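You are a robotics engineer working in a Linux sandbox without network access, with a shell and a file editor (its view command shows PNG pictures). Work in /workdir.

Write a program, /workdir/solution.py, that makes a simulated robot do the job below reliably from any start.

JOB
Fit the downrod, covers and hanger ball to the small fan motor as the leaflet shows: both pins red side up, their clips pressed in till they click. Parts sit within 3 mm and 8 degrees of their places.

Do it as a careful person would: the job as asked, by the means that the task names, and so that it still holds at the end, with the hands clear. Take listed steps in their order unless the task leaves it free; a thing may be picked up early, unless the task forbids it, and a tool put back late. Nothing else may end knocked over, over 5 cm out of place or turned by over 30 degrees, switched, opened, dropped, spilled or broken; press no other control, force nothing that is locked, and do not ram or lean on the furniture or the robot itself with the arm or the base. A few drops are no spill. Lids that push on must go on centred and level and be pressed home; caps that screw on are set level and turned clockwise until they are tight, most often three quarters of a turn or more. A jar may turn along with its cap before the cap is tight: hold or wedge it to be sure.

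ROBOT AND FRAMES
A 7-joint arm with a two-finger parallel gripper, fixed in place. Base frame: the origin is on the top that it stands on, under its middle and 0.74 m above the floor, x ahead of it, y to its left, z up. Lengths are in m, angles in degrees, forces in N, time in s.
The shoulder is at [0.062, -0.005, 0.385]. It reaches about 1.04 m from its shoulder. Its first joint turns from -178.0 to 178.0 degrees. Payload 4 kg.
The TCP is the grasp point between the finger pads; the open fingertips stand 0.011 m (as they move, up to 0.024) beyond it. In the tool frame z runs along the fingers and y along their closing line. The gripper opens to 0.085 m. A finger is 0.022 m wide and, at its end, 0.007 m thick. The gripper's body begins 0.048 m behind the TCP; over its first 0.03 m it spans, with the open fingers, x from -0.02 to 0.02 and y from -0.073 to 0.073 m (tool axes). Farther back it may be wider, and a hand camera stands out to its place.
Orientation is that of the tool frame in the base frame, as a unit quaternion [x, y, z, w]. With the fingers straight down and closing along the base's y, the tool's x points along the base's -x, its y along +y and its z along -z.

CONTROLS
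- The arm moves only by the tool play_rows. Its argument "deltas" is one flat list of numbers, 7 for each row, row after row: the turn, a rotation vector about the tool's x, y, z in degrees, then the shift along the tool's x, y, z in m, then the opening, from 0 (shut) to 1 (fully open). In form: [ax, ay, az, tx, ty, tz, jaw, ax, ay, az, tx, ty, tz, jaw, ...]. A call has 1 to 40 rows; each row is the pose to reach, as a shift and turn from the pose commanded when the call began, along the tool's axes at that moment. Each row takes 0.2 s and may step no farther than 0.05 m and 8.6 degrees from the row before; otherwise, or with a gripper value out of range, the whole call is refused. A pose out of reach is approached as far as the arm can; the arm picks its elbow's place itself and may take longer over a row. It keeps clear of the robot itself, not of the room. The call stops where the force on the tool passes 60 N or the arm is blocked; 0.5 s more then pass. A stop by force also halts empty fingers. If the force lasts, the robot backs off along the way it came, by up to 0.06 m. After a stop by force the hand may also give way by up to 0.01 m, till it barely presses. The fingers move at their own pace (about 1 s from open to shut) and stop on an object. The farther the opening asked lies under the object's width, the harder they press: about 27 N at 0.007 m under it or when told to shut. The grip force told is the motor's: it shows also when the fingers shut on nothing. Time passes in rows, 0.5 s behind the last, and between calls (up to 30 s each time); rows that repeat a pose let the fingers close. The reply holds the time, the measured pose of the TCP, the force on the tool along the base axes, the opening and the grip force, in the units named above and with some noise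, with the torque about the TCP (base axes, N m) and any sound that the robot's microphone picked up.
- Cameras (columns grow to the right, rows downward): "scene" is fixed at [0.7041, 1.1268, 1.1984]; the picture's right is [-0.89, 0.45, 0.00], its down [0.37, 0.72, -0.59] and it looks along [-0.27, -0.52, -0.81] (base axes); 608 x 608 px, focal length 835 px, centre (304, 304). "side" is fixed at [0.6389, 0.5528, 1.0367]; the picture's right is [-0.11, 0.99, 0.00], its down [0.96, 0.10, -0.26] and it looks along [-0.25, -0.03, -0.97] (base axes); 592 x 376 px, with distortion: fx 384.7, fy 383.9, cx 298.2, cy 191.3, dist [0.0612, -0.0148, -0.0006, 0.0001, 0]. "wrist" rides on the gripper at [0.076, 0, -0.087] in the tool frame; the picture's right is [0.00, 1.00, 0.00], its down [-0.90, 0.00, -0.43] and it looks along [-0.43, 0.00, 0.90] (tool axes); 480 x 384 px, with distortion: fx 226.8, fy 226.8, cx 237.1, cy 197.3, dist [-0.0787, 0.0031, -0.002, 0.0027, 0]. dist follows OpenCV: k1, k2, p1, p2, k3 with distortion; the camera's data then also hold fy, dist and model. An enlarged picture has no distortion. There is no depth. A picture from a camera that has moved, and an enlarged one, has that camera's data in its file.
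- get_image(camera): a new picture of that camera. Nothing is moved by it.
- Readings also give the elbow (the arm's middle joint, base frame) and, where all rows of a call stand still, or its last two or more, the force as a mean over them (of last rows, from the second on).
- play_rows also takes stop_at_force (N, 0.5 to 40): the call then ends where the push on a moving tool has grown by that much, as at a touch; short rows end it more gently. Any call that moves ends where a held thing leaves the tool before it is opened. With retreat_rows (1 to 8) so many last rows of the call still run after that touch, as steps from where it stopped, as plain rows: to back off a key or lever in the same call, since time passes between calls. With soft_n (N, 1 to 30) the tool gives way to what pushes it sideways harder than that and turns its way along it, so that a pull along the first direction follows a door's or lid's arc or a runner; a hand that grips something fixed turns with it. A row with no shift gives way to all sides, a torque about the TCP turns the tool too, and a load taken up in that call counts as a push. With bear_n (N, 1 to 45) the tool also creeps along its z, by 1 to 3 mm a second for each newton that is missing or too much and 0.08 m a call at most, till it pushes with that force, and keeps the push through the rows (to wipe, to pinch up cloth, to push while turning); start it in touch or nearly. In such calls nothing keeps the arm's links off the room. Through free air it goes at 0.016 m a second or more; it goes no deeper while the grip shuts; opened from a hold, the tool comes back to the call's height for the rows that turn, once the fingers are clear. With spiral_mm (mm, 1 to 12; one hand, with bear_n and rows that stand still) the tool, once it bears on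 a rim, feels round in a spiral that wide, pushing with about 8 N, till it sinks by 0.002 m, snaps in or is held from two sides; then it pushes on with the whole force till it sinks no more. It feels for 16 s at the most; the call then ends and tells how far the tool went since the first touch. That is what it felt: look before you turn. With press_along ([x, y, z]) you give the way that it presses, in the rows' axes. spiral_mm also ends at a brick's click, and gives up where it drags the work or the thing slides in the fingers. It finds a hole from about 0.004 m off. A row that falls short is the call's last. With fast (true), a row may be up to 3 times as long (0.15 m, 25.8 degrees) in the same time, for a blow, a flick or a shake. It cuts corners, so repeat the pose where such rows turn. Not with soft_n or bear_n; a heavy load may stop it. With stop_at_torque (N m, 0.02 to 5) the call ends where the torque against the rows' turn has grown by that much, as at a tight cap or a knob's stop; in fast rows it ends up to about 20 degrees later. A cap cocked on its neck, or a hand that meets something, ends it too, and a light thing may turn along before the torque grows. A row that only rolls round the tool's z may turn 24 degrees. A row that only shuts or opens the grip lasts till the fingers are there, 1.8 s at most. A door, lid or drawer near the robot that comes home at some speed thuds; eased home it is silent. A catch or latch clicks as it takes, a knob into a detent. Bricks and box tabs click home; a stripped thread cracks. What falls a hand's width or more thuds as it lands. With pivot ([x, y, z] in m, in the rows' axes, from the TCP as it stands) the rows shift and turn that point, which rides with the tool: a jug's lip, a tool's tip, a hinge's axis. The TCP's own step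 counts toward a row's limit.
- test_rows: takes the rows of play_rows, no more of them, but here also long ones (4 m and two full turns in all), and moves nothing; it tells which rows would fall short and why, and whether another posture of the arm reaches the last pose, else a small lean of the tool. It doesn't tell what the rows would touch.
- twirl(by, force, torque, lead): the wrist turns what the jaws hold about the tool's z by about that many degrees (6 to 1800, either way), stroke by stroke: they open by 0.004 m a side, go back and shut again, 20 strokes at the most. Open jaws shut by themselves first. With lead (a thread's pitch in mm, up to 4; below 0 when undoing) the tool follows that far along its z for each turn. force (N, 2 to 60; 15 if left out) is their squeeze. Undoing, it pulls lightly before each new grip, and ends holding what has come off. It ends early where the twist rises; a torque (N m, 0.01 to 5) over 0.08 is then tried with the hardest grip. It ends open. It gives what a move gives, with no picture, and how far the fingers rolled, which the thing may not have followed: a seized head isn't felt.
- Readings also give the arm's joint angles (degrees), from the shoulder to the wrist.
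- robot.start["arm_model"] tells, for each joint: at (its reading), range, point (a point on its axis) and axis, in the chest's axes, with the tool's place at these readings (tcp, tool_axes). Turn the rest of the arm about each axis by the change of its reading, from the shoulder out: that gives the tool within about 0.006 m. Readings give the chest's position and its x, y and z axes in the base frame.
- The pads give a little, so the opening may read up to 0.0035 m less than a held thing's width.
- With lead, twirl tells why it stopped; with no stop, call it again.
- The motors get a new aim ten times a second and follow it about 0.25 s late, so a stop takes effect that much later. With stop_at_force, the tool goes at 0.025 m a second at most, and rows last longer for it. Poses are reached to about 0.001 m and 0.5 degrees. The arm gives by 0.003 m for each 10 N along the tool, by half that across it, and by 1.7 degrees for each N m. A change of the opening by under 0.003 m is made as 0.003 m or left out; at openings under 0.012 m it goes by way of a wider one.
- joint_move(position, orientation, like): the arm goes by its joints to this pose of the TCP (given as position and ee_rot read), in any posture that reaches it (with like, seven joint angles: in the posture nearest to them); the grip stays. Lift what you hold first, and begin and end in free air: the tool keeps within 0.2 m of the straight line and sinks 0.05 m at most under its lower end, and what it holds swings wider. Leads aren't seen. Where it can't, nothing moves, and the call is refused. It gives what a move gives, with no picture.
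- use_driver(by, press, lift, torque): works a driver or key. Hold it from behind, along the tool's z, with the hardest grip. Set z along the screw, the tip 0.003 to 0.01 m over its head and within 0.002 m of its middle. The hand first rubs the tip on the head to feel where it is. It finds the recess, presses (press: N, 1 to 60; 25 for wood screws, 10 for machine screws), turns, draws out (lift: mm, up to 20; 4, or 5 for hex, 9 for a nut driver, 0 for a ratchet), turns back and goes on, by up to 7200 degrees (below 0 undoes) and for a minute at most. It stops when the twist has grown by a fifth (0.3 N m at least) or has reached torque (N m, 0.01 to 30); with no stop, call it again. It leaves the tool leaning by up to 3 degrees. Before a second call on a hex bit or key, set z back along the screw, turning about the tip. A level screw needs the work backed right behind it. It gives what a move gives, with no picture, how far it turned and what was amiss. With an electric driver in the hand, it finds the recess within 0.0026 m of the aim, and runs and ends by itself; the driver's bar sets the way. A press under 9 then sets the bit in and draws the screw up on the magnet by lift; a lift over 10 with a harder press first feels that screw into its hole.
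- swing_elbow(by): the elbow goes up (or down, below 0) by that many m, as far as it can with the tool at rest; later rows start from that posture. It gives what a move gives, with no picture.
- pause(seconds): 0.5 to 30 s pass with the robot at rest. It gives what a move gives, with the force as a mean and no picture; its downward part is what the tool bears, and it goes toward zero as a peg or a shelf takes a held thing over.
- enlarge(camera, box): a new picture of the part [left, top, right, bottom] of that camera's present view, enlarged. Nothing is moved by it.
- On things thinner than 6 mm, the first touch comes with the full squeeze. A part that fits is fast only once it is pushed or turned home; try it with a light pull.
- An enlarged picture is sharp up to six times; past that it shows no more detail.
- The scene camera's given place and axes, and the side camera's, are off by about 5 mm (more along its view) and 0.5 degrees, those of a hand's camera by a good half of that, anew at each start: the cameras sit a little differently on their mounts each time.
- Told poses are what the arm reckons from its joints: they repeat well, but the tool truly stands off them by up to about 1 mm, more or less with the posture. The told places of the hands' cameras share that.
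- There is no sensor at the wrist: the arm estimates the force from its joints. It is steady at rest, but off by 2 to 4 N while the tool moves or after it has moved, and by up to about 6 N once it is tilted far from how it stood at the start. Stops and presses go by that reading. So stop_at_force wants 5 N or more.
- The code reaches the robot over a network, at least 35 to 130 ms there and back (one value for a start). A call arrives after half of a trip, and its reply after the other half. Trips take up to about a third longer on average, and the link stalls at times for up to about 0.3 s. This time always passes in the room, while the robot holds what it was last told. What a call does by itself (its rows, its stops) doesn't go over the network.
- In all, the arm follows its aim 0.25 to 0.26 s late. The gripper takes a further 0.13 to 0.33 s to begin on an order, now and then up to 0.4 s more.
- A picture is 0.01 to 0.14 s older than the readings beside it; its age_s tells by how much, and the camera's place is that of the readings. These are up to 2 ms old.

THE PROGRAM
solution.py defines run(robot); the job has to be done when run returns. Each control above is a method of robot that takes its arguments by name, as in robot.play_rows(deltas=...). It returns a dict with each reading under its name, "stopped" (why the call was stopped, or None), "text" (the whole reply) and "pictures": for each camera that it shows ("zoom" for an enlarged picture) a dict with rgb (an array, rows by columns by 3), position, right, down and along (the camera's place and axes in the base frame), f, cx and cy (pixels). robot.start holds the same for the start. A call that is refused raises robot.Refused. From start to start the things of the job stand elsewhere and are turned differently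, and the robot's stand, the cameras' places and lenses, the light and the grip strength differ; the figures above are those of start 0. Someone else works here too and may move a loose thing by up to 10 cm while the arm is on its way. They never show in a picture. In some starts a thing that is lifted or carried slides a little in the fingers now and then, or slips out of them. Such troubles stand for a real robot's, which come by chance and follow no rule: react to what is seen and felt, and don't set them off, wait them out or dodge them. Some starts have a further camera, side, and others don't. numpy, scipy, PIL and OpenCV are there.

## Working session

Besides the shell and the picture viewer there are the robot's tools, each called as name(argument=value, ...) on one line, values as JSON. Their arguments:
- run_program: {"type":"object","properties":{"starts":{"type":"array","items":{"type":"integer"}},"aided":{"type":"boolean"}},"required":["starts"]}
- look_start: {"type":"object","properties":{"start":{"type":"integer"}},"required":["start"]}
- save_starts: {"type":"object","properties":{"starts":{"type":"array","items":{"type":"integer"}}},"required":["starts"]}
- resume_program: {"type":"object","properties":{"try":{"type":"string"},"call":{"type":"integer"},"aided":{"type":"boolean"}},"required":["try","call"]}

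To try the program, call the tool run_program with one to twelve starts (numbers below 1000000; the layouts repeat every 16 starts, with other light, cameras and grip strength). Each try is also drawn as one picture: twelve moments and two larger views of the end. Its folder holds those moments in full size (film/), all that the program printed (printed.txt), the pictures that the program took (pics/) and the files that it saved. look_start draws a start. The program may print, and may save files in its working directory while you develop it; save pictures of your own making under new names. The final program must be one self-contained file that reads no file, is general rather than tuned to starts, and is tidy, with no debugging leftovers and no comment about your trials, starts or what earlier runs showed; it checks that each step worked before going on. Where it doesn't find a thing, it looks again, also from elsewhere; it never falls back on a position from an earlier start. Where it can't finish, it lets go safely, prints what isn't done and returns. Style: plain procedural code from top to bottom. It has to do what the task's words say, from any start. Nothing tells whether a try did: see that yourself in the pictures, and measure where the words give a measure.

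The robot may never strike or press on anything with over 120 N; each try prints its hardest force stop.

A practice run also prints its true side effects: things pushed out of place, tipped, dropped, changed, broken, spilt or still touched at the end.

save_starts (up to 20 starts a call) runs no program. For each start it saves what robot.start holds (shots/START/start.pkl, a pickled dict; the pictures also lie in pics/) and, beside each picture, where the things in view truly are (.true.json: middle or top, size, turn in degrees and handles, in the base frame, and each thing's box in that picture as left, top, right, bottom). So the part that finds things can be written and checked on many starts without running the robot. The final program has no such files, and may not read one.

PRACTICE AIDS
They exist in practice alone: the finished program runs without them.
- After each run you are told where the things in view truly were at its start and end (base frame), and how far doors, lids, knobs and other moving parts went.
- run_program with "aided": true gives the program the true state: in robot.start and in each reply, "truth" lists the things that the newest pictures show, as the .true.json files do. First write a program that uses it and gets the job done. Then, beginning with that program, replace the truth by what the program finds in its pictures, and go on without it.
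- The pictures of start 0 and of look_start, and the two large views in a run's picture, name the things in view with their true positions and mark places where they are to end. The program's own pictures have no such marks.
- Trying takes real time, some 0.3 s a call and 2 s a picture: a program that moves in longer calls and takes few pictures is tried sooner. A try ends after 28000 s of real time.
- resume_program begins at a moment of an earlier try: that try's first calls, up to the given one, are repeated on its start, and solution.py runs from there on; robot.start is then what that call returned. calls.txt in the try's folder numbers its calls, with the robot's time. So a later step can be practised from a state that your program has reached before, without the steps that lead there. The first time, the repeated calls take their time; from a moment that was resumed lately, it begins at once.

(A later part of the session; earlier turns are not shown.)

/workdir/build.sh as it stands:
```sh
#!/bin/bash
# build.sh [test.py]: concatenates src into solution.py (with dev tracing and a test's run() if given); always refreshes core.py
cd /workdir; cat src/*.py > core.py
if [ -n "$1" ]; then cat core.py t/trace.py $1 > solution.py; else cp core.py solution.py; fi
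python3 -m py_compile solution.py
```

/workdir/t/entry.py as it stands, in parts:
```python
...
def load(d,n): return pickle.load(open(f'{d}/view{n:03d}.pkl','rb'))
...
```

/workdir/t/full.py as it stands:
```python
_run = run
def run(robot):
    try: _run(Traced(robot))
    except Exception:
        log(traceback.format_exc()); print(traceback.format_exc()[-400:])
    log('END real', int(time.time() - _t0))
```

run_program(starts=[300,301,302,303,304,305,306,307,308,309,310,311], aided=false)

```text
start 300: the program ran to its end; ended at 1058 s after 649 calls; force stops 0; side effects: none; picture: runs/044_start300/film.png
truly, at the start (base frame, m): short downrod middle [0.402, 0.143, 0.085], turned -110.0 degrees; cross pin middle [0.404, 0.088, 0.014], turned -35.0 degrees; coupling cover middle [0.269, 0.34, 0.053], turned 136.0 degrees; trim ring middle [0.33, 0.441, 0.012], turned 18.0 degrees; white canopy middle [0.658, 0.407, 0.035], turned 48.0 degrees; hanger ball middle [0.324, 0.079, 0.035], turned -165.0 degrees; cross pin middle [0.423, 0.448, 0.014], turned -139.0 degrees; spring clip middle [0.503, 0.494, 0.034], turned -135.0 degrees; small fan motor middle [0.479, 0.312, 0.066], turned -135.0 degrees; green kit board middle [0.458, 0.334, 0.017], turned -135.0 degrees; downrod leaflet middle [0.653, 0.105, 0.133], turned -130.0 degrees
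truly, at the end (base frame, m): short downrod middle [0.479, 0.312, 0.167], turned -135.0 degrees; cross pin middle [0.479, 0.312, 0.107], turned -135.0 degrees; coupling cover middle [0.479, 0.313, 0.126], turned 58.0 degrees; trim ring middle [0.479, 0.312, 0.149], turned -29.0 degrees; white canopy middle [0.479, 0.312, 0.181], turned 46.0 degrees; hanger ball middle [0.479, 0.312, 0.22], turned -135.0 degrees; cross pin middle [0.479, 0.312, 0.227], turned -135.0 degrees; spring clip middle [0.496, 0.324, 0.237], turned -136.0 degrees; small fan motor middle [0.48, 0.312, 0.066], turned -135.0 degrees; green kit board middle [0.458, 0.334, 0.017], turned -135.0 degrees; downrod leaflet middle [0.653, 0.105, 0.133], turned -130.0 degrees
Trying again: the cover slipped out of the fingers.

start 301: the program ran to its end; ended at 844 s after 561 calls; force stops 0; side effects: none; picture: runs/044_start301/film.png
truly, at the start (base frame, m): short downrod middle [0.588, 0.352, 0.085], turned 70.0 degrees; cross pin middle [0.648, 0.09, 0.014], turned -49.0 degrees; coupling cover middle [0.813, 0.324, 0.053], turned 55.0 degrees; trim ring middle [0.566, 0.014, 0.014], turned 125.0 degrees; white canopy middle [0.344, 0.073, 0.035], turned -137.0 degrees; hanger ball middle [0.666, 0.416, 0.035], turned 15.0 degrees; cross pin middle [0.641, 0.319, 0.014], turned 101.0 degrees; spring clip middle [0.445, -0.041, 0.034], turned 45.0 degrees; spring clip middle [0.487, 0.001, 0.034], turned 45.0 degrees; small fan motor middle [0.51, 0.183, 0.066], turned 45.0 degrees; downrod leaflet middle [0.334, 0.41, 0.133], turned 47.0 degrees; green kit board middle [0.532, 0.161, 0.017], turned 45.0 degrees
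truly, at the end (base frame, m): short downrod middle [0.511, 0.183, 0.167], turned 46.0 degrees; cross pin middle [0.51, 0.182, 0.227], turned 46.0 degrees; coupling cover middle [0.511, 0.183, 0.126], turned 36.0 degrees; trim ring middle [0.511, 0.183, 0.149], turned 106.0 degrees; white canopy middle [0.512, 0.182, 0.181], turned -16.0 degrees; hanger ball middle [0.51, 0.182, 0.22], turned 47.0 degrees; cross pin middle [0.51, 0.182, 0.107], turned 45.0 degrees; spring clip middle [0.494, 0.17, 0.237], turned 46.0 degrees; small fan motor middle [0.51, 0.182, 0.066], turned 45.0 degrees; green kit board middle [0.532, 0.161, 0.017], turned 45.0 degrees; downrod leaflet middle [0.334, 0.41, 0.133], turned 47.0 degrees

start 302: the program ran to its end; ended at 846 s after 578 calls; force stops 0; side effects: none; picture: runs/044_start302/film.png
truly, at the start (base frame, m): short downrod middle [0.615, -0.217, 0.085], turned 25.0 degrees; cross pin middle [0.704, -0.476, 0.01], turned 137.0 degrees; coupling cover middle [0.737, -0.385, 0.053], turned -76.0 degrees; trim ring middle [0.234, -0.46, 0.014], turned -5.0 degrees; white canopy middle [0.234, -0.239, 0.035], turned 98.0 degrees; hanger ball middle [0.715, -0.227, 0.035], turned -30.0 degrees; cross pin middle [0.517, -0.415, 0.014], turned -2.0 degrees; spring clip middle [0.236, -0.394, 0.034], turned 0.0 degrees; spring clip middle [0.296, -0.394, 0.034], turned 0.0 degrees; small fan motor middle [0.44, -0.282, 0.066], turned 0.0 degrees; green kit board middle [0.44, -0.312, 0.017], turned 0.0 degrees
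truly, at the end (base frame, m): short downrod middle [0.44, -0.282, 0.167], turned 0.0 degrees; cross pin middle [0.44, -0.282, 0.107], turned 0.0 degrees; coupling cover middle [0.439, -0.282, 0.126], turned -61.0 degrees; trim ring middle [0.439, -0.282, 0.149], turned 10.0 degrees; white canopy middle [0.44, -0.282, 0.181], turned -172.0 degrees; hanger ball middle [0.439, -0.282, 0.22], turned 1.0 degrees; cross pin middle [0.44, -0.282, 0.227], turned 1.0 degrees; spring clip middle [0.419, -0.279, 0.237], turned 1.0 degrees; small fan motor middle [0.44, -0.282, 0.066], turned 0.0 degrees; green kit board middle [0.44, -0.312, 0.017], turned 0.0 degrees; downrod leaflet middle [0.469, -0.011, 0.133], turned -3.0 degrees

start 303: the program ran to its end; ended at 968 s after 640 calls; force stops 0; side effects: none; picture: runs/044_start303/film.png
truly, at the start (base frame, m): short downrod middle [0.217, 0.615, 0.085], turned 115.0 degrees; cross pin middle [0.479, 0.691, 0.01], turned 155.0 degrees; coupling cover middle [0.455, 0.435, 0.053], turned 102.0 degrees; trim ring middle [0.237, 0.222, 0.014], turned 110.0 degrees; white canopy middle [0.278, 0.088, 0.035], turned 89.0 degrees; hanger ball middle [0.227, 0.715, 0.035], turned 60.0 degrees; cross pin middle [0.39, 0.697, 0.014], turned 2.0 degrees; downrod leaflet middle [0.02, 0.475, 0.133], turned 93.0 degrees; small fan motor middle [0.282, 0.44, 0.066], turned 90.0 degrees; green kit board middle [0.312, 0.44, 0.017], turned 90.0 degrees
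truly, at the end (base frame, m): short downrod middle [0.282, 0.44, 0.167], turned 91.0 degrees; cross pin middle [0.282, 0.439, 0.227], turned 91.0 degrees; coupling cover middle [0.282, 0.439, 0.126], turned 115.0 degrees; trim ring middle [0.281, 0.438, 0.149], turned -102.0 degrees; white canopy middle [0.282, 0.439, 0.181], turned -120.0 degrees; hanger ball middle [0.282, 0.439, 0.22], turned 91.0 degrees; cross pin middle [0.282, 0.44, 0.107], turned 90.0 degrees; spring clip middle [0.279, 0.419, 0.237], turned 91.0 degrees; small fan motor middle [0.282, 0.44, 0.066], turned 90.0 degrees; green kit board middle [0.312, 0.44, 0.017], turned 90.0 degrees; downrod leaflet middle [0.02, 0.475, 0.133], turned 93.0 degrees

start 304: the program ran to its end; ended at 928 s after 617 calls; force stops 0; side effects: none; picture: runs/044_start304/film.png
truly, at the start (base frame, m): short downrod middle [0.217, 0.665, 0.085], turned 115.0 degrees; cross pin middle [0.151, 0.723, 0.012], turned -53.0 degrees; coupling cover middle [0.302, 0.675, 0.053], turned 2.0 degrees; trim ring middle [0.382, 0.227, 0.014], turned -148.0 degrees; white canopy middle [0.219, 0.284, 0.035], turned -157.0 degrees; hanger ball middle [0.227, 0.765, 0.035], turned 60.0 degrees; cross pin middle [0.487, 0.557, 0.01], turned 171.0 degrees; spring clip middle [0.394, 0.284, 0.034], turned 90.0 degrees; spring clip middle [0.394, 0.344, 0.034], turned 90.0 degrees; downrod leaflet middle [0.002, 0.454, 0.133], turned 88.0 degrees
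truly, at the end (base frame, m): short downrod middle [0.282, 0.49, 0.167], turned 90.0 degrees; coupling cover middle [0.282, 0.49, 0.126], turned 2.0 degrees; trim ring middle [0.282, 0.49, 0.149], turned -166.0 degrees; white canopy middle [0.282, 0.489, 0.181], turned -54.0 degrees; hanger ball middle [0.282, 0.489, 0.22], turned 90.0 degrees; cross pin middle [0.282, 0.489, 0.227], turned 90.0 degrees; spring clip middle [0.279, 0.469, 0.237], turned 91.0 degrees; small fan motor middle [0.282, 0.49, 0.066], turned 90.0 degrees; green kit board middle [0.312, 0.49, 0.017], turned 90.0 degrees; downrod leaflet middle [0.002, 0.454, 0.133], turned 88.0 degrees
Trying again: the ring is not seen where it was.

start 305: the program ran to its end; ended at 868 s after 579 calls; force stops 0; side effects: none; picture: runs/044_start305/film.png
truly, at the start (base frame, m): short downrod middle [0.615, -0.167, 0.085], turned 25.0 degrees; cross pin middle [0.452, -0.389, 0.014], turned 156.0 degrees; coupling cover middle [0.787, -0.363, 0.053], turned -99.0 degrees; trim ring middle [0.28, -0.405, 0.014], turned 96.0 degrees; white canopy middle [0.205, -0.197, 0.035], turned 0.0 degrees; hanger ball middle [0.715, -0.177, 0.035], turned -30.0 degrees; cross pin middle [0.732, -0.257, 0.014], turned 51.0 degrees; spring clip middle [0.236, -0.344, 0.034], turned 0.0 degrees; spring clip middle [0.296, -0.344, 0.034], turned 0.0 degrees; downrod leaflet middle [0.454, 0.046, 0.133], turned 5.0 degrees; small fan motor middle [0.44, -0.232, 0.066], turned 0.0 degrees
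truly, at the end (base frame, m): short downrod middle [0.44, -0.232, 0.167], turned 0.0 degrees; cross pin middle [0.44, -0.232, 0.227], turned 1.0 degrees; coupling cover middle [0.44, -0.233, 0.126], turned -161.0 degrees; trim ring middle [0.44, -0.233, 0.149], turned -175.0 degrees; white canopy middle [0.44, -0.232, 0.181], turned 149.0 degrees; hanger ball middle [0.44, -0.232, 0.22], turned 1.0 degrees; cross pin middle [0.44, -0.232, 0.107], turned 0.0 degrees; spring clip middle [0.42, -0.229, 0.237], turned -1.0 degrees; small fan motor middle [0.44, -0.232, 0.066], turned 0.0 degrees; green kit board middle [0.44, -0.262, 0.017], turned 0.0 degrees; downrod leaflet middle [0.454, 0.046, 0.133], turned 5.0 degrees

start 306: the program ran to its end; ended at 1203 s after 744 calls; force stops 0; side effects: none; picture: runs/044_start306/film.png
truly, at the start (base frame, m): short downrod middle [0.385, -0.183, 0.085], turned -155.0 degrees; cross pin middle [0.222, -0.157, 0.014], turned -80.0 degrees; coupling cover middle [0.367, 0.004, 0.053], turned -107.0 degrees; trim ring middle [0.884, 0.056, 0.014], turned 13.0 degrees; white canopy middle [0.782, -0.199, 0.035], turned -85.0 degrees; hanger ball middle [0.285, -0.173, 0.035], turned 150.0 degrees; cross pin middle [0.629, 0.037, 0.014], turned -99.0 degrees; spring clip middle [0.764, -0.006, 0.034], turned -180.0 degrees; spring clip middle [0.704, -0.006, 0.034], turned -180.0 degrees; small fan motor middle [0.56, -0.118, 0.066], turned 180.0 degrees; green kit board middle [0.56, -0.088, 0.017], turned 180.0 degrees
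truly, at the end (base frame, m): short downrod middle [0.56, -0.118, 0.167], turned 179.0 degrees; cross pin middle [0.56, -0.118, 0.107], turned 180.0 degrees; coupling cover middle [0.56, -0.118, 0.126], turned 162.0 degrees; trim ring middle [0.56, -0.118, 0.149], turned 1.0 degrees; white canopy middle [0.561, -0.118, 0.181], turned -92.0 degrees; hanger ball middle [0.56, -0.118, 0.22], turned 179.0 degrees; cross pin middle [0.56, -0.118, 0.227], turned 179.0 degrees; spring clip middle [0.581, -0.122, 0.237], turned 178.0 degrees; small fan motor middle [0.56, -0.118, 0.066], turned -180.0 degrees; green kit board middle [0.56, -0.088, 0.017], turned -180.0 degrees; downrod leaflet middle [0.59, -0.391, 0.133], turned 178.0 degrees
Trying again: the lower pin slipped out of the fingers.
Trying again: the ring slipped out of the fingers.
Trying again: the upper pin slipped out of the fingers.

start 307: the program ran to its end; ended at 1204 s after 725 calls; force stops 0; side effects: none; picture: runs/044_start307/film.png
truly, at the start (base frame, m): short downrod middle [0.553, 0.317, 0.085], turned 70.0 degrees; cross pin middle [0.66, 0.051, 0.005], turned 47.0 degrees; coupling cover middle [0.785, 0.234, 0.053], turned -162.0 degrees; trim ring middle [0.538, -0.064, 0.013], turned 180.0 degrees; white canopy middle [0.306, -0.032, 0.035], turned -25.0 degrees; hanger ball middle [0.631, 0.381, 0.035], turned 15.0 degrees; cross pin middle [0.68, 0.349, 0.014], turned 36.0 degrees; spring clip middle [0.41, -0.076, 0.034], turned 45.0 degrees; spring clip middle [0.452, -0.034, 0.034], turned 45.0 degrees; small fan motor middle [0.475, 0.147, 0.066], turned 45.0 degrees; green kit board middle [0.496, 0.126, 0.017], turned 45.0 degrees;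 downrod leaflet middle [0.264, 0.308, 0.133], turned 42.0 degrees
truly, at the end (base frame, m): short downrod middle [0.475, 0.147, 0.167], turned 44.0 degrees; cross pin middle [0.475, 0.146, 0.227], turned 45.0 degrees; coupling cover middle [0.474, 0.146, 0.126], turned 171.0 degrees; trim ring middle [0.473, 0.146, 0.149], turned 180.0 degrees; white canopy middle [0.475, 0.146, 0.181], turned 110.0 degrees; hanger ball middle [0.475, 0.146, 0.22], turned 45.0 degrees; cross pin middle [0.475, 0.147, 0.107], turned 45.0 degrees; spring clip middle [0.458, 0.134, 0.237], turned 44.0 degrees; small fan motor middle [0.475, 0.147, 0.066], turned 45.0 degrees; green kit board middle [0.496, 0.126, 0.017], turned 45.0 degrees; downrod leaflet middle [0.264, 0.308, 0.133], turned 42.0 degrees
Trying again: the lower pin slipped out of the fingers.
Trying again: the canopy slipped out of the fingers.
Trying again: the canopy slipped out of the fingers.
Trying again: the ball slipped out of the fingers.

start 308: the program ran to its end; ended at 891 s after 591 calls; force stops 0; side effects: none; picture: runs/044_start308/film.png
truly, at the start (base frame, m): short downrod middle [0.588, 0.352, 0.085], turned 70.0 degrees; cross pin middle [0.663, 0.5, 0.014], turned -45.0 degrees; coupling cover middle [0.776, 0.198, 0.053], turned -172.0 degrees; trim ring middle [0.542, -0.068, 0.012], turned -85.0 degrees; white canopy middle [0.332, -0.085, 0.035], turned 135.0 degrees; hanger ball middle [0.666, 0.416, 0.035], turned 15.0 degrees; cross pin middle [0.704, 0.112, 0.013], turned 158.0 degrees; downrod leaflet middle [0.305, 0.38, 0.133], turned 49.0 degrees; small fan motor middle [0.51, 0.183, 0.066], turned 45.0 degrees; green kit board middle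 [0.532, 0.161, 0.017], turned 45.0 degrees
truly, at the end (base frame, m): short downrod middle [0.511, 0.182, 0.167], turned 46.0 degrees; cross pin middle [0.51, 0.182, 0.227], turned 46.0 degrees; coupling cover middle [0.511, 0.182, 0.126], turned -174.0 degrees; trim ring middle [0.511, 0.183, 0.149], turned -26.0 degrees; white canopy middle [0.511, 0.182, 0.181], turned -74.0 degrees; hanger ball middle [0.51, 0.182, 0.22], turned 46.0 degrees; cross pin middle [0.511, 0.182, 0.107], turned 45.0 degrees; spring clip middle [0.494, 0.17, 0.237], turned 46.0 degrees; small fan motor middle [0.511, 0.182, 0.066], turned 45.0 degrees; green kit board middle [0.532, 0.161, 0.017], turned 45.0 degrees; downrod leaflet middle [0.305, 0.38, 0.133], turned 49.0 degrees

start 309: the program ran to its end; ended at 1339 s after 810 calls; force stops 0; side effects: none; picture: runs/044_start309/film.png
truly, at the start (base frame, m): short downrod middle [0.588, 0.281, 0.085], turned 70.0 degrees; cross pin middle [0.589, 0.347, 0.014], turned 33.0 degrees; coupling cover middle [0.824, 0.292, 0.053], turned 8.0 degrees; trim ring middle [0.232, -0.176, 0.005], turned 54.0 degrees; white canopy middle [0.303, -0.006, 0.035], turned -169.0 degrees; hanger ball middle [0.666, 0.345, 0.035], turned 15.0 degrees; cross pin middle [0.765, 0.092, 0.011], turned 10.0 degrees; spring clip middle [0.445, -0.112, 0.034], turned 45.0 degrees; small fan motor middle [0.511, 0.112, 0.066], turned 45.0 degrees; green kit board middle [0.532, 0.091, 0.017], turned 45.0 degrees; downrod leaflet middle [0.333, 0.325, 0.133], turned 49.0 degrees
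truly, at the end (base frame, m): short downrod middle [0.491, 0.085, 0.167], turned 46.0 degrees; cross pin middle [0.491, 0.088, 0.107], turned 47.0 degrees; coupling cover middle [0.492, 0.085, 0.126], turned -20.0 degrees; trim ring middle [0.491, 0.085, 0.149], turned 175.0 degrees; white canopy middle [0.491, 0.085, 0.181], turned -47.0 degrees; hanger ball middle [0.493, 0.082, 0.22], turned 167.0 degrees; cross pin middle [0.497, 0.12, 0.188], turned -119.0 degrees; small fan motor middle [0.491, 0.088, 0.066], turned 47.0 degrees; downrod leaflet middle [0.333, 0.325, 0.133], turned 49.0 degrees; green kit board middle [0.531, 0.09, 0.017], turned 45.0 degrees
Stopped: not found: upper pin. Not fitted: upper pin, upper clip.

start 310: the program ran to its end; ended at 922 s after 630 calls; force stops 0; side effects: none; picture: runs/044_start310/film.png
truly, at the start (base frame, m): short downrod middle [0.588, 0.282, 0.085], turned 70.0 degrees; cross pin middle [0.623, 0.254, 0.014], turned 51.0 degrees; coupling cover middle [0.783, 0.294, 0.053], turned 81.0 degrees; trim ring middle [0.487, -0.166, 0.014], turned -86.0 degrees; white canopy middle [0.34, -0.049, 0.035], turned 3.0 degrees; hanger ball middle [0.666, 0.345, 0.035], turned 15.0 degrees; cross pin middle [0.615, 0.017, 0.014], turned -162.0 degrees; small fan motor middle [0.511, 0.112, 0.066], turned 45.0 degrees
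truly, at the end (base frame, m): short downrod middle [0.511, 0.112, 0.167], turned 46.0 degrees; cross pin middle [0.511, 0.112, 0.107], turned 45.0 degrees; coupling cover middle [0.51, 0.111, 0.126], turned 53.0 degrees; trim ring middle [0.511, 0.112, 0.149], turned -43.0 degrees; white canopy middle [0.509, 0.111, 0.181], turned 141.0 degrees; hanger ball middle [0.51, 0.111, 0.22], turned 47.0 degrees; cross pin middle [0.51, 0.111, 0.227], turned 47.0 degrees; spring clip middle [0.494, 0.099, 0.237], turned 46.0 degrees; small fan motor middle [0.511, 0.112, 0.066], turned 45.0 degrees; green kit board middle [0.532, 0.091, 0.017], turned 45.0 degrees; downrod leaflet middle [0.323, 0.327, 0.133], turned 53.0 degrees

start 311: the program ran to its end; ended at 1182 s after 728 calls; force stops 0; side effects: none; picture: runs/044_start311/film.png
truly, at the start (base frame, m): short downrod middle [0.217, 0.615, 0.085], turned 115.0 degrees; cross pin middle [0.278, 0.588, 0.014], turned -106.0 degrees; coupling cover middle [0.47, 0.771, 0.051], turned 128.0 degrees; trim ring middle [0.481, 0.341, 0.012], turned -15.0 degrees; white canopy middle [0.318, 0.097, 0.035], turned -140.0 degrees; hanger ball middle [0.227, 0.715, 0.035], turned 60.0 degrees; cross pin middle [0.369, 0.649, 0.014], turned -32.0 degrees; spring clip middle [0.394, 0.296, 0.034], turned 90.0 degrees
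truly, at the end (base frame, m): short downrod middle [0.282, 0.44, 0.167], turned 91.0 degrees; cross pin middle [0.282, 0.44, 0.107], turned 90.0 degrees; coupling cover middle [0.282, 0.438, 0.126], turned 130.0 degrees; trim ring middle [0.283, 0.439, 0.149], turned 15.0 degrees; white canopy middle [0.283, 0.44, 0.181], turned 144.0 degrees; hanger ball middle [0.282, 0.439, 0.22], turned 90.0 degrees; cross pin middle [0.282, 0.439, 0.227], turned 90.0 degrees; spring clip middle [0.279, 0.419, 0.237], turned 90.0 degrees; small fan motor middle [0.282, 0.44, 0.066], turned 90.0 degrees; green kit board middle [0.312, 0.44, 0.017], turned 90.0 degrees; downrod leaflet middle [0.006, 0.464, 0.133], turned 85.0 degrees
Trying again: the lower pin slipped out of the fingers.
Trying again: the lower pin slipped out of the fingers.
Trying again: the ball slipped out of the fingers.
```

```bash
cd /workdir && cp solution.py /workdir/final_044.py && ls runs/044_start309 runs/044_start309/film; ls runs/044_start309/pics | wc -l; cat runs/044_start309/printed.txt; grep -n "" runs/044_start309/calls.txt | sed -n '470,480p' | cut -c1-200
```

```text
runs/044_start309:
calls.txt
film
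film.png
pics
printed.txt
solution.py

runs/044_start309/film:
00_0s.png
01_37s.png
02_83s.png
03_134s.png
04_208s.png
05_303s.png
06_428s.png
07_605s.png
08_797s.png
09_986s.png
10_1166s.png
11_1339s.png
790
Stopped: not found: upper pin. Not fitted: upper pin, upper clip.
470:470 694.1 s play_rows
471:471 695.4 s play_rows
472:472 697.1 s play_rows
473:473 699.3 s play_rows
474:474 703.7 s play_rows
475:475 704.9 s pause
476:476 704.9 s enlarge
477:477 705.0 s enlarge
478:478 705.9 s enlarge
479:479 705.9 s enlarge
480:480 715.4 s play_rows
```

View /workdir/runs/044_start309/film.png

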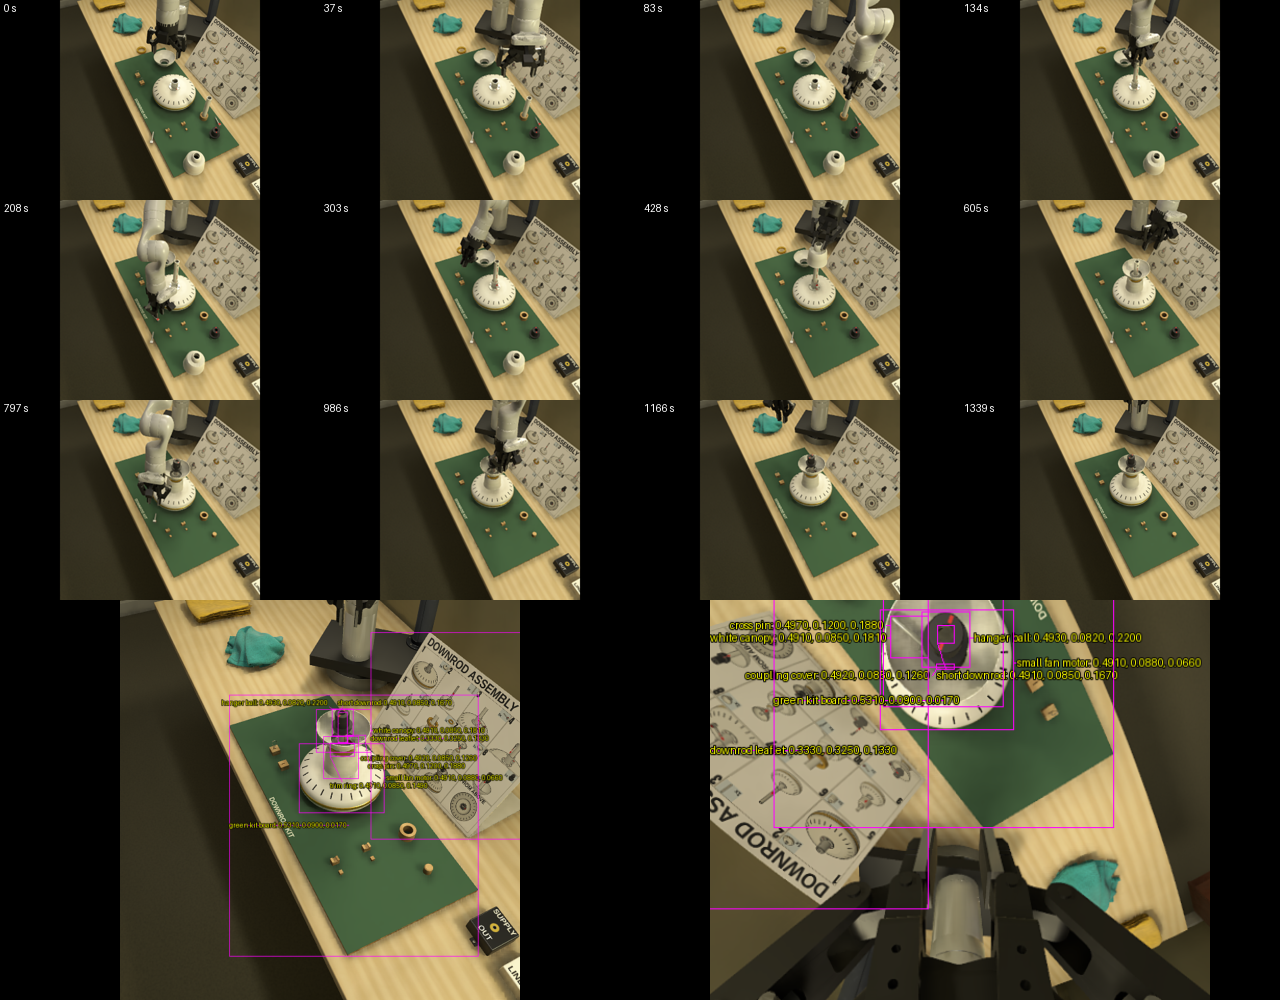

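```bash
cd /workdir && awk '$2>800 && $2<1060' runs/044_start309/calls.txt | awk '{printf "%s:%s:%s ", $1, $2, substr($4,1,2)}' | fold -w 220; echo; ls runs/044_start309/pics | grep png | sed -n '215,330p' | tr '\n' ' '; cat runs/044_start309/pics/$(ls runs/044_start309/pics | grep json | sed -n 260p)
```

```text
525:800.7:pl 526:804.6:jo 527:806.8:pl 528:807.9:pa 529:808.0:en 530:808.1:en 531:811.1:pl 532:812.2:pa 533:812.3:en 534:812.3:en 535:816.3:pl 536:817.8:pl 537:818.7:jo 538:819.8:pl 539:821.0:pa 540:821.0:en 541:821.0:en
 542:824.1:pl 543:825.2:pa 544:825.3:en 545:825.3:en 546:828.6:pl 547:829.8:pl 548:831.5:pl 549:833.7:pl 550:839.3:pl 551:840.5:pa 552:840.5:en 553:840.6:en 554:849.2:pl 555:850.3:pa 556:850.4:en 557:850.4:en 558:853.2:p
l 559:854.8:pl 560:856.4:pl 561:858.8:pl 562:863.4:pl 563:866.1:jo 564:868.8:jo 565:870.2:pl 566:871.3:pa 567:871.4:en 568:871.4:en 569:883.5:pl 570:886.1:jo 571:887.2:pl 572:888.4:pa 573:888.4:en 574:888.5:en 575:891.5:
pl 576:892.7:pa 577:892.7:en 578:892.8:en 579:895.6:pl 580:897.5:pl 581:899.2:pl 582:901.1:pl 583:906.6:pl 584:907.8:pa 585:907.8:en 586:907.9:en 587:908.1:en 588:908.2:en 589:918.6:pl 590:919.8:pa 591:919.8:en 592:919.9
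:en 593:922.5:pl 594:923.6:pa 595:923.7:en 596:923.8:en 597:927.1:pl 598:928.2:pa 599:928.3:en 600:928.4:en 601:929.8:en 602:929.9:en 603:934.5:pl 604:935.6:pa 605:935.7:en 606:935.8:en 607:938.4:pl 608:939.6:pa 609:939.
6:en 610:939.7:en 611:941.6:pl 612:942.4:pl 613:943.5:pa 614:943.6:en 615:943.6:en 616:944.4:en 617:944.5:en 618:946.3:en 619:946.3:en 620:951.2:pl 621:951.9:pl 622:953.1:pa 623:953.1:en 624:953.2:en 625:954.6:pl 626:955
.7:pa 627:955.8:en 628:955.8:en 629:956.6:en 630:956.7:en 631:959.8:pl 632:960.8:pl 633:961.9:pa 634:961.9:en 635:962.0:en 636:963.6:pl 637:964.7:pa 638:964.8:en 639:964.8:en 640:965.6:en 641:965.6:en 642:968.7:pl 643:96
9.4:pl 644:970.6:pa 645:970.6:en 646:970.7:en 647:972.2:pl 648:973.3:pa 649:973.4:en 650:973.4:en 651:974.2:en 652:974.3:en 653:977.1:pl 654:977.9:pl 655:979.0:pa 656:979.0:en 657:979.1:en 658:980.6:pl 659:981.7:pa 660:9
81.7:en 661:981.8:en 662:982.6:en 663:982.6:en 664:985.5:pl 665:986.5:pl 666:987.6:pa 667:987.7:en 668:987.7:en 669:989.0:pl 670:990.2:pa 671:990.2:en 672:990.3:en 673:991.3:en 674:991.4:en 675:994.3:pl 676:995.2:pl 677:
996.4:pa 678:996.4:en 679:996.5:en 680:997.9:pl 681:999.0:pa 682:999.1:en 683:999.1:en 684:999.9:en 685:1000.0:en 686:1002.0:pl 687:1003.1:pa 688:1003.1:en 689:1003.2:en 690:1004.0:en 691:1004.1:en 692:1005.9:en 693:1005
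.9:en 694:1009.3:en 695:1009.4:en 696:1011.8:pl 697:1012.9:pa 698:1012.9:en 699:1013.0:en 700:1013.8:en 701:1013.9:en 702:1017.4:pl 703:1019.8:pl 704:1020.9:pa 705:1021.0:en 706:1021.1:en 707:1027.0:pl 708:1029.1:jo 709:
1030.2:pa 710:1030.2:en 711:1030.3:en 712:1040.8:jo 713:1042.0:pa 714:1042.0:en 715:1042.1:en 716:1057.3:jo 717:1058.5:pa 718:1058.5:en 719:1058.6:en 
528_zoom.png 536_zoom.png 537_zoom.png 542_zoom.png 543_zoom.png 547_zoom.png 548_zoom.png 555_zoom.png 556_zoom.png 559_zoom.png 560_zoom.png 567_zoom.png 568_zoom.png 576_zoom.png 577_zoom.png 580_zoom.png 581_zoom.png 587_zoom.png 588_zoom.png 591_zoom.png 592_zoom.png 600_zoom.png 601_zoom.png 604_zoom.png 605_zoom.png 615_zoom.png 616_zoom.png 622_zoom.png 623_zoom.png 626_zoom.png 627_zoom.png 634_zoom.png 635_zoom.png 636_zoom.png 637_zoom.png 640_zoom.png 641_zoom.png 644_zoom.png 645_zoom.png 648_zoom.png 649_zoom.png 650_zoom.png 651_zoom.png 655_zoom.png 656_zoom.png 659_zoom.png 660_zoom.png 664_zoom.png 665_zoom.png 666_zoom.png 667_zoom.png 668_zoom.png 669_zoom.png 673_zoom.png 674_zoom.png 677_zoom.png 678_zoom.png 679_zoom.png 680_zoom.png 684_zoom.png 685_zoom.png 688_zoom.png 689_zoom.png 690_zoom.png 691_zoom.png 695_zoom.png 696_zoom.png 699_zoom.png 700_zoom.png 701_zoom.png 702_zoom.png 706_zoom.png 707_zoom.png 710_zoom.png 711_zoom.png 712_zoom.png 713_zoom.png 718_zoom.png 719_zoom.png 722_zoom.png 723_zoom.png 724_zoom.png 725_zoom.png 729_zoom.png 730_zoom.png 733_zoom.png 734_zoom.png 735_zoom.png 736_zoom.png 739_zoom.png 740_zoom.png 741_zoom.png 742_zoom.png 743_zoom.png 744_zoom.png 745_zoom.png 746_zoom.png 749_zoom.png 750_zoom.png 751_zoom.png 752_zoom.png 756_zoom.png 757_zoom.png 761_zoom.png 762_zoom.png 766_zoom.png 767_zoom.png 770_zoom.png 771_zoom.png 774_zoom.png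 775_zoom.png 776_zoom.png 777_zoom.png 780_zoom.png 781_zoom.png 782_zoom.png {"position": [0.6143, 0.2212, 0.3352], "right": [0.7236, -0.6903, 0.0049], "down": [-0.6273, -0.6546, 0.422], "along": [-0.2881, -0.3084, -0.9066], "f": 595.4, "cx": 236.3, "cy": -59.8, "age_s": 0.026}
```

```bash
cd /workdir && cat > t/sheet.py <<'EOF'
# contact sheet of a clean run's own pictures: sheet RUN cols width ids...
import sys,cv2,numpy as np,json
d='runs/%s/pics/'%sys.argv[1]; cols,w=int(sys.argv[2]),int(sys.argv[3]); ims=[]
for i in sys.argv[4:]:
    im=cv2.imread(d+'%03d_zoom.png'%int(i)); im=cv2.resize(im,(w,int(w*0.8)),interpolation=cv2.INTER_AREA); cv2.putText(im,i,(3,14),0,0.5,(0,255,255),1); ims.append(im)
while len(ims)%cols: ims.append(ims[0]*0)
cv2.imwrite('v/a.png',np.vstack([np.hstack(ims[k:k+cols]) for k in range(0,len(ims),cols)]))
EOF
rm -f v/a.png; python3 -m t.sheet 044_start309 6 260 644 645 659 660 666 667 673 674 679 680 690 691 701 702 712 713 724 725 735 736 745 746 751 752
python3 - <<'EOF'
import json,glob,numpy as np
c,s=np.cos(np.radians(45)),np.sin(np.radians(45)); R=np.array([[c,s,0],[-s,c,0],[0,0,1]])
for f in sorted(glob.glob('/workdir/runs/044_start309/pics/*_zoom.json')):
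    n=int(f.split('/')[-1][:3])
    if 630<=n<=760:
        j=json.load(open(f))
        if j['position'][2]<.6: print(n,np.round(1000*R@(np.array(j['position'])-[.511,.112,0]),1),end='; ')
EOF
```

```text
634 [ 212.1 -156.7  178.8]; 636 [ 212.1 -156.6  178.7]; 640 [162.8  -0.4 333.1]; 644 [161.  -36.  333.8]; 648 [162.9   0.  333.8]; 650 [162.9   0.  333.8]; 655 [153.5   3.2 335.4]; 659 [150.3   4.2 335.2]; 664 [133.5   5.7 338.9]; 666 [133.5   5.8 338.8]; 668 [133.2   5.5 338.8]; 673 [139.5   4.  336.4]; 677 [120.1   3.8 337.1]; 679 [120.1   3.8 337.1]; 684 [131.9   3.9 334.8]; 688 [116.2   5.1 337.6]; 690 [116.2   5.1 337.6]; 695 [119.5   4.1 335.7]; 699 [116.3   5.3 338.2]; 701 [116.4   5.4 338.2]; 706 [122.5   2.9 335. ]; 710 [114.    4.9 338.5]; 712 [113.9   5.  338.4]; 718 [118.2   3.9 336.4]; 722 [111.9   5.5 339.3]; 724 [111.9   5.7 339.3]; 729 [117.5   4.  336.4]; 733 [104.4   4.9 335.4]; 735 [104.4   4.9 335.4]; 739 [ 85.6   7.5 334.3]; 741 [ 85.6   7.4 334.4]; 743 [ 85.4   7.2 334.5]; 745 [ 85.6   7.1 334.4]; 749 [ 83.2   6.8 334. ]; 751 [ 83.2   6.8 333.9]; 756 [ 82.    2.7 384. ]; 
```

View /workdir/v/a.png

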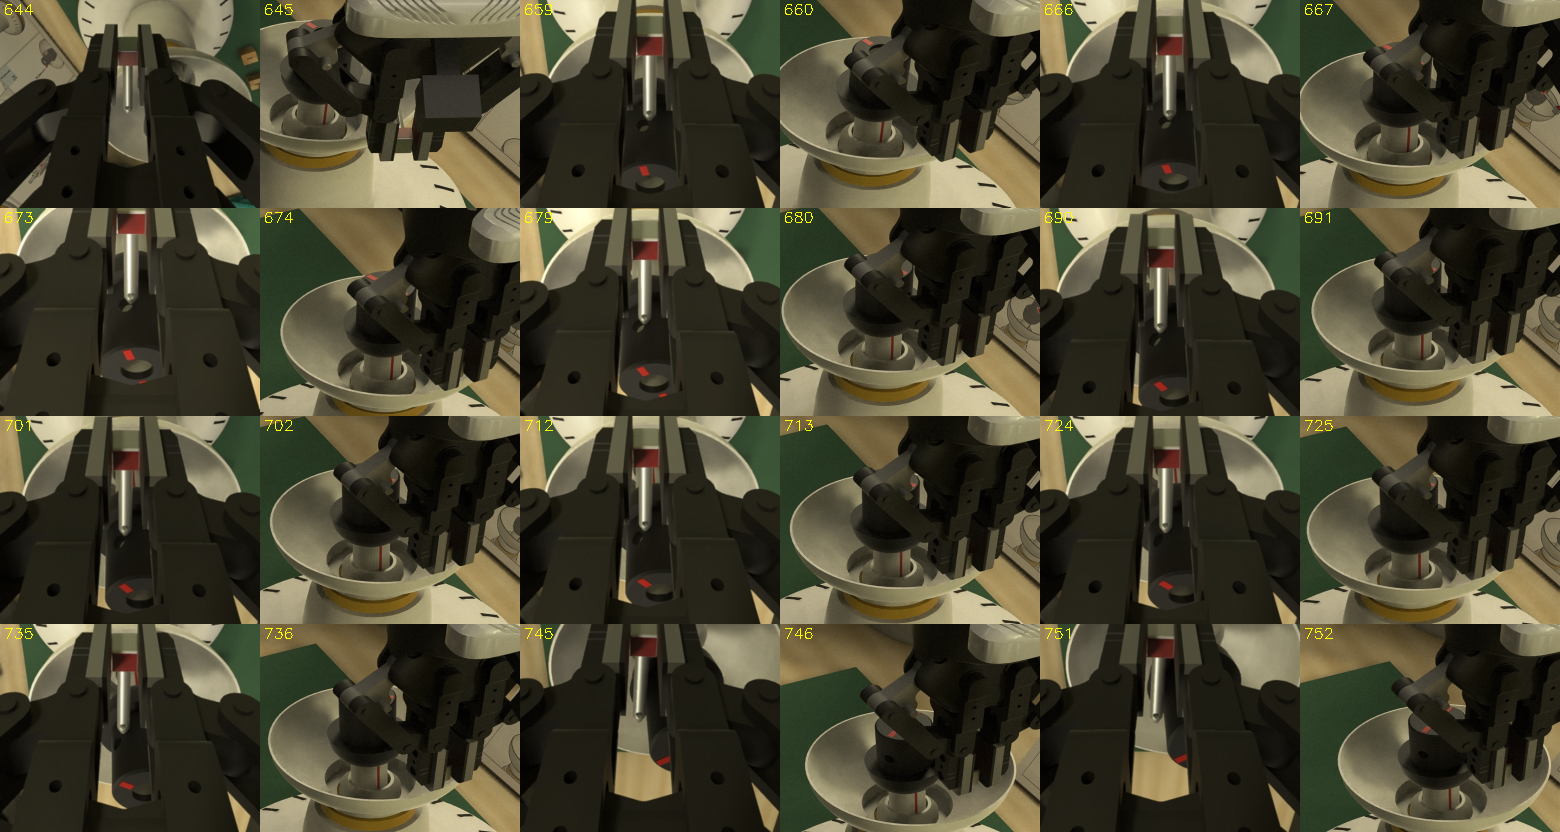

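```bash
cd /workdir && ls runs/044_start309/pics | grep png | sed -n '185,216p' | tr '\n' ' '; awk '$2>690 && $2<802' runs/044_start309/calls.txt | awk '{printf "%s:%s:%s ", $1, $2, substr($4,1,2)}' | fold -w 220; python3 - <<'EOF'
import json,glob,numpy as np
c,s=np.cos(np.radians(45)),np.sin(np.radians(45)); R=np.array([[c,s,0],[-s,c,0],[0,0,1]])
for f in sorted(glob.glob('/workdir/runs/044_start309/pics/*_zoom.json')):
    n=int(f.split('/')[-1][:3])
    if 490<=n<=660:
        j=json.load(open(f))
        if j['position'][2]<.6: print(n,np.round(1000*R@(np.array(j['position'])-[.511,.112,0])).astype(int), 'az %.0f'%np.degrees(np.arctan2(*(R@j['right'])[1::-1])),end='; ')
EOF
rm -f v/a.png; python3 -m t.sheet 044_start309 4 390 640 641 648 649 655 656 659 660
```

```text
453_zoom.png 460_zoom.png 461_zoom.png 464_zoom.png 465_zoom.png 471_zoom.png 472_zoom.png 475_zoom.png 476_zoom.png 477_zoom.png 478_zoom.png 482_zoom.png 483_zoom.png 486_zoom.png 487_zoom.png 490_zoom.png 491_zoom.png 495_zoom.png 496_zoom.png 500_zoom.png 501_zoom.png 508_zoom.png 509_zoom.png 512_zoom.png 513_zoom.png 520_zoom.png 521_zoom.png 522_zoom.png 523_zoom.png 527_zoom.png 528_zoom.png 536_zoom.png 467:690.8:pa 468:690.8:en 469:690.9:en 470:694.1:pl 471:695.4:pl 472:697.1:pl 473:699.3:pl 474:703.7:pl 475:704.9:pa 476:704.9:en 477:705.0:en 478:705.9:en 479:705.9:en 480:715.4:pl 481:716.5:pa 482:716.6:en 483:716.6:en
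 484:719.5:pl 485:721.0:pl 486:722.1:pl 487:724.5:pl 488:725.5:pl 489:727.8:jo 490:729.0:pa 491:729.0:en 492:729.1:en 493:746.3:pl 494:748.7:jo 495:749.8:pl 496:751.0:pa 497:751.0:en 498:751.1:en 499:754.2:pl 500:755.4:p
a 501:755.4:en 502:755.5:en 503:758.6:pl 504:759.9:pl 505:761.7:pl 506:763.8:pl 507:769.4:pl 508:770.5:pa 509:770.5:en 510:770.6:en 511:777.1:pl 512:778.2:pa 513:778.3:en 514:778.4:en 515:781.2:pl 516:782.8:pl 517:784.1:
pl 518:786.5:pl 519:787.9:jo 520:789.0:pa 521:789.1:en 522:789.1:en 523:797.5:pl 524:798.4:pl 525:800.7:pl 490 [ 76   1 390] az -89; 495 [ 76   1 334] az -89; 500 [ 77   1 384] az -89; 508 [ 187 -215  193] az -125; 512 [ 184 -217  163] az -124; 520 [ 207 -132  192] az -124; 522 [ 207 -132  192] az -124; 527 [ 104 -157  202] az -106; 536 [ 135 -185  271] az -128; 542 [ 172 -162  174] az -104; 547 [ 171 -166  143] az -104; 555 [ 286 -133  172] az -105; 559 [ 165 -189  174] az -123; 567 [ 135 -185  266] az -128; 576 [168 -39  93] az -33; 580 [169 -37  57] az -33; 587 [168 -36  83] az -33; 591 [170 -38  56] az -33; 600 [268  31  82] az -33; 604 [  56 -159  196] az -65; 615 [ 135 -184  266] az -128; 622 [ 115 -227  178] az -155; 626 [ 119 -223  148] az -155; 634 [ 212 -157  179] az -154; 636 [ 212 -157  179] az -154; 640 [163   0 333] az -90; 644 [161 -36 334] az -114; 648 [163   0 334] az -90; 650 [163   0 334] az -90; 655 [154   3 335] az -89; 659 [150   4 335] az -89; 
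```

View /workdir/v/a.png

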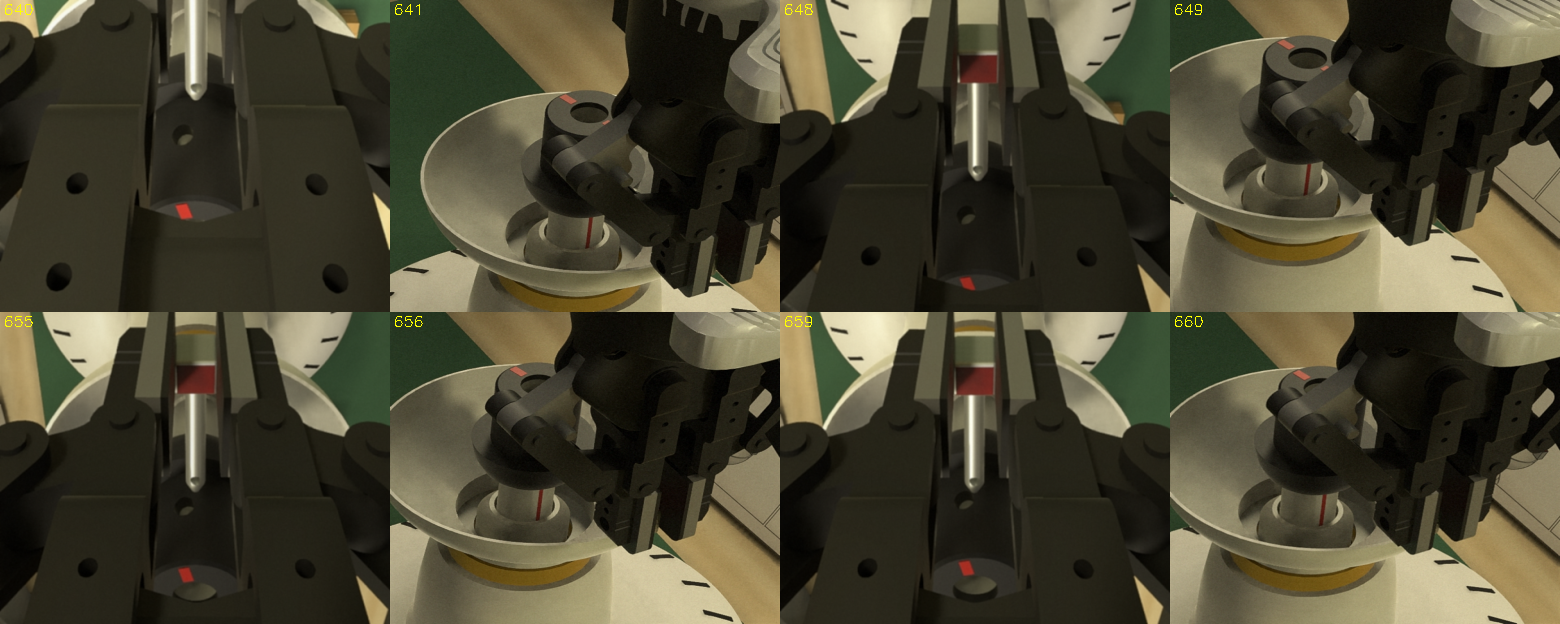

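```bash
cd /workdir && rm -f v/a.png; python3 -m t.sheet 044_start309 5 310 471 472 475 476 477 478 482 483 490 491 495 496 500 501 464
```

```text
(no output)
```

View /workdir/v/a.png

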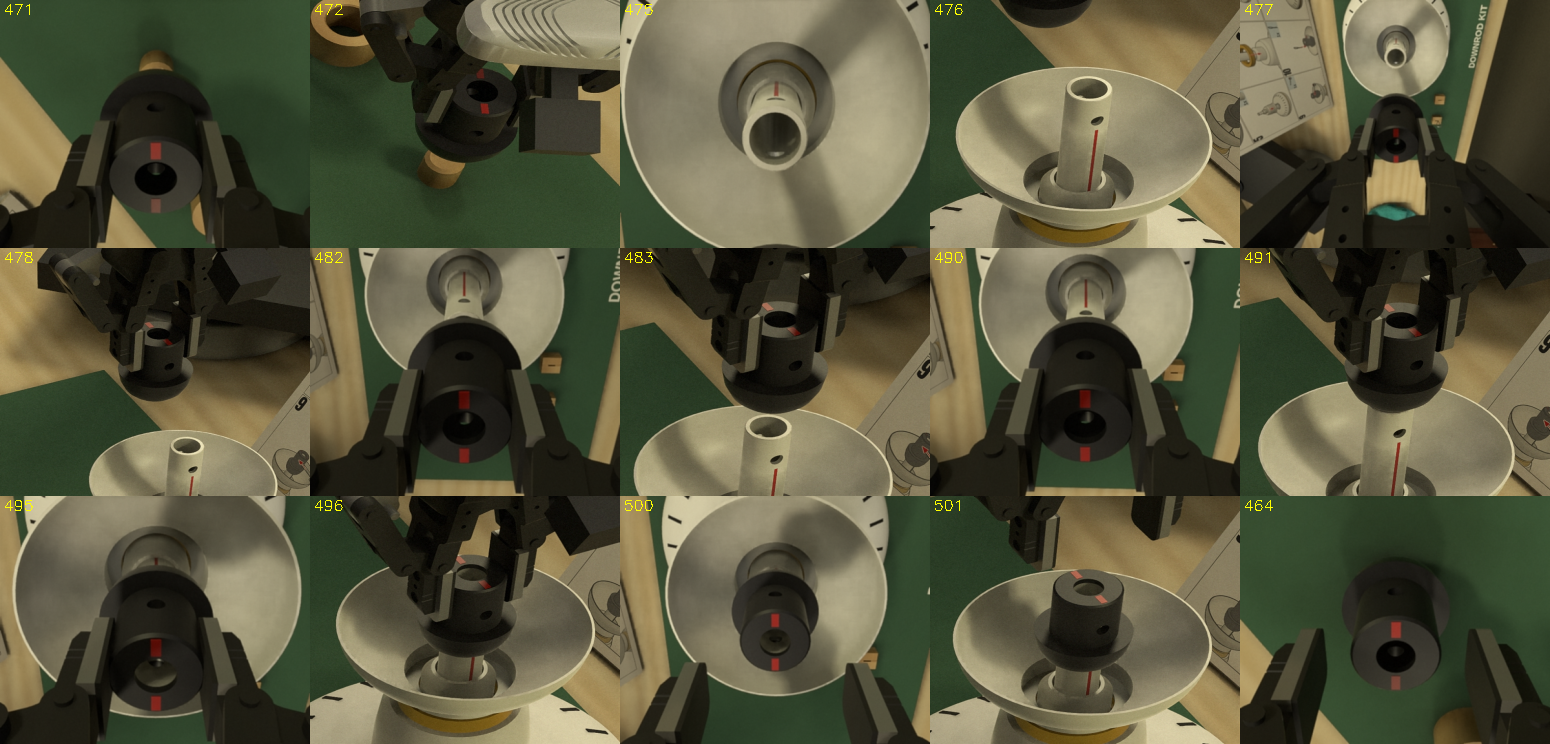

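```bash
cd /workdir && ./build.sh t/full.py
```

```text
(no output)
```

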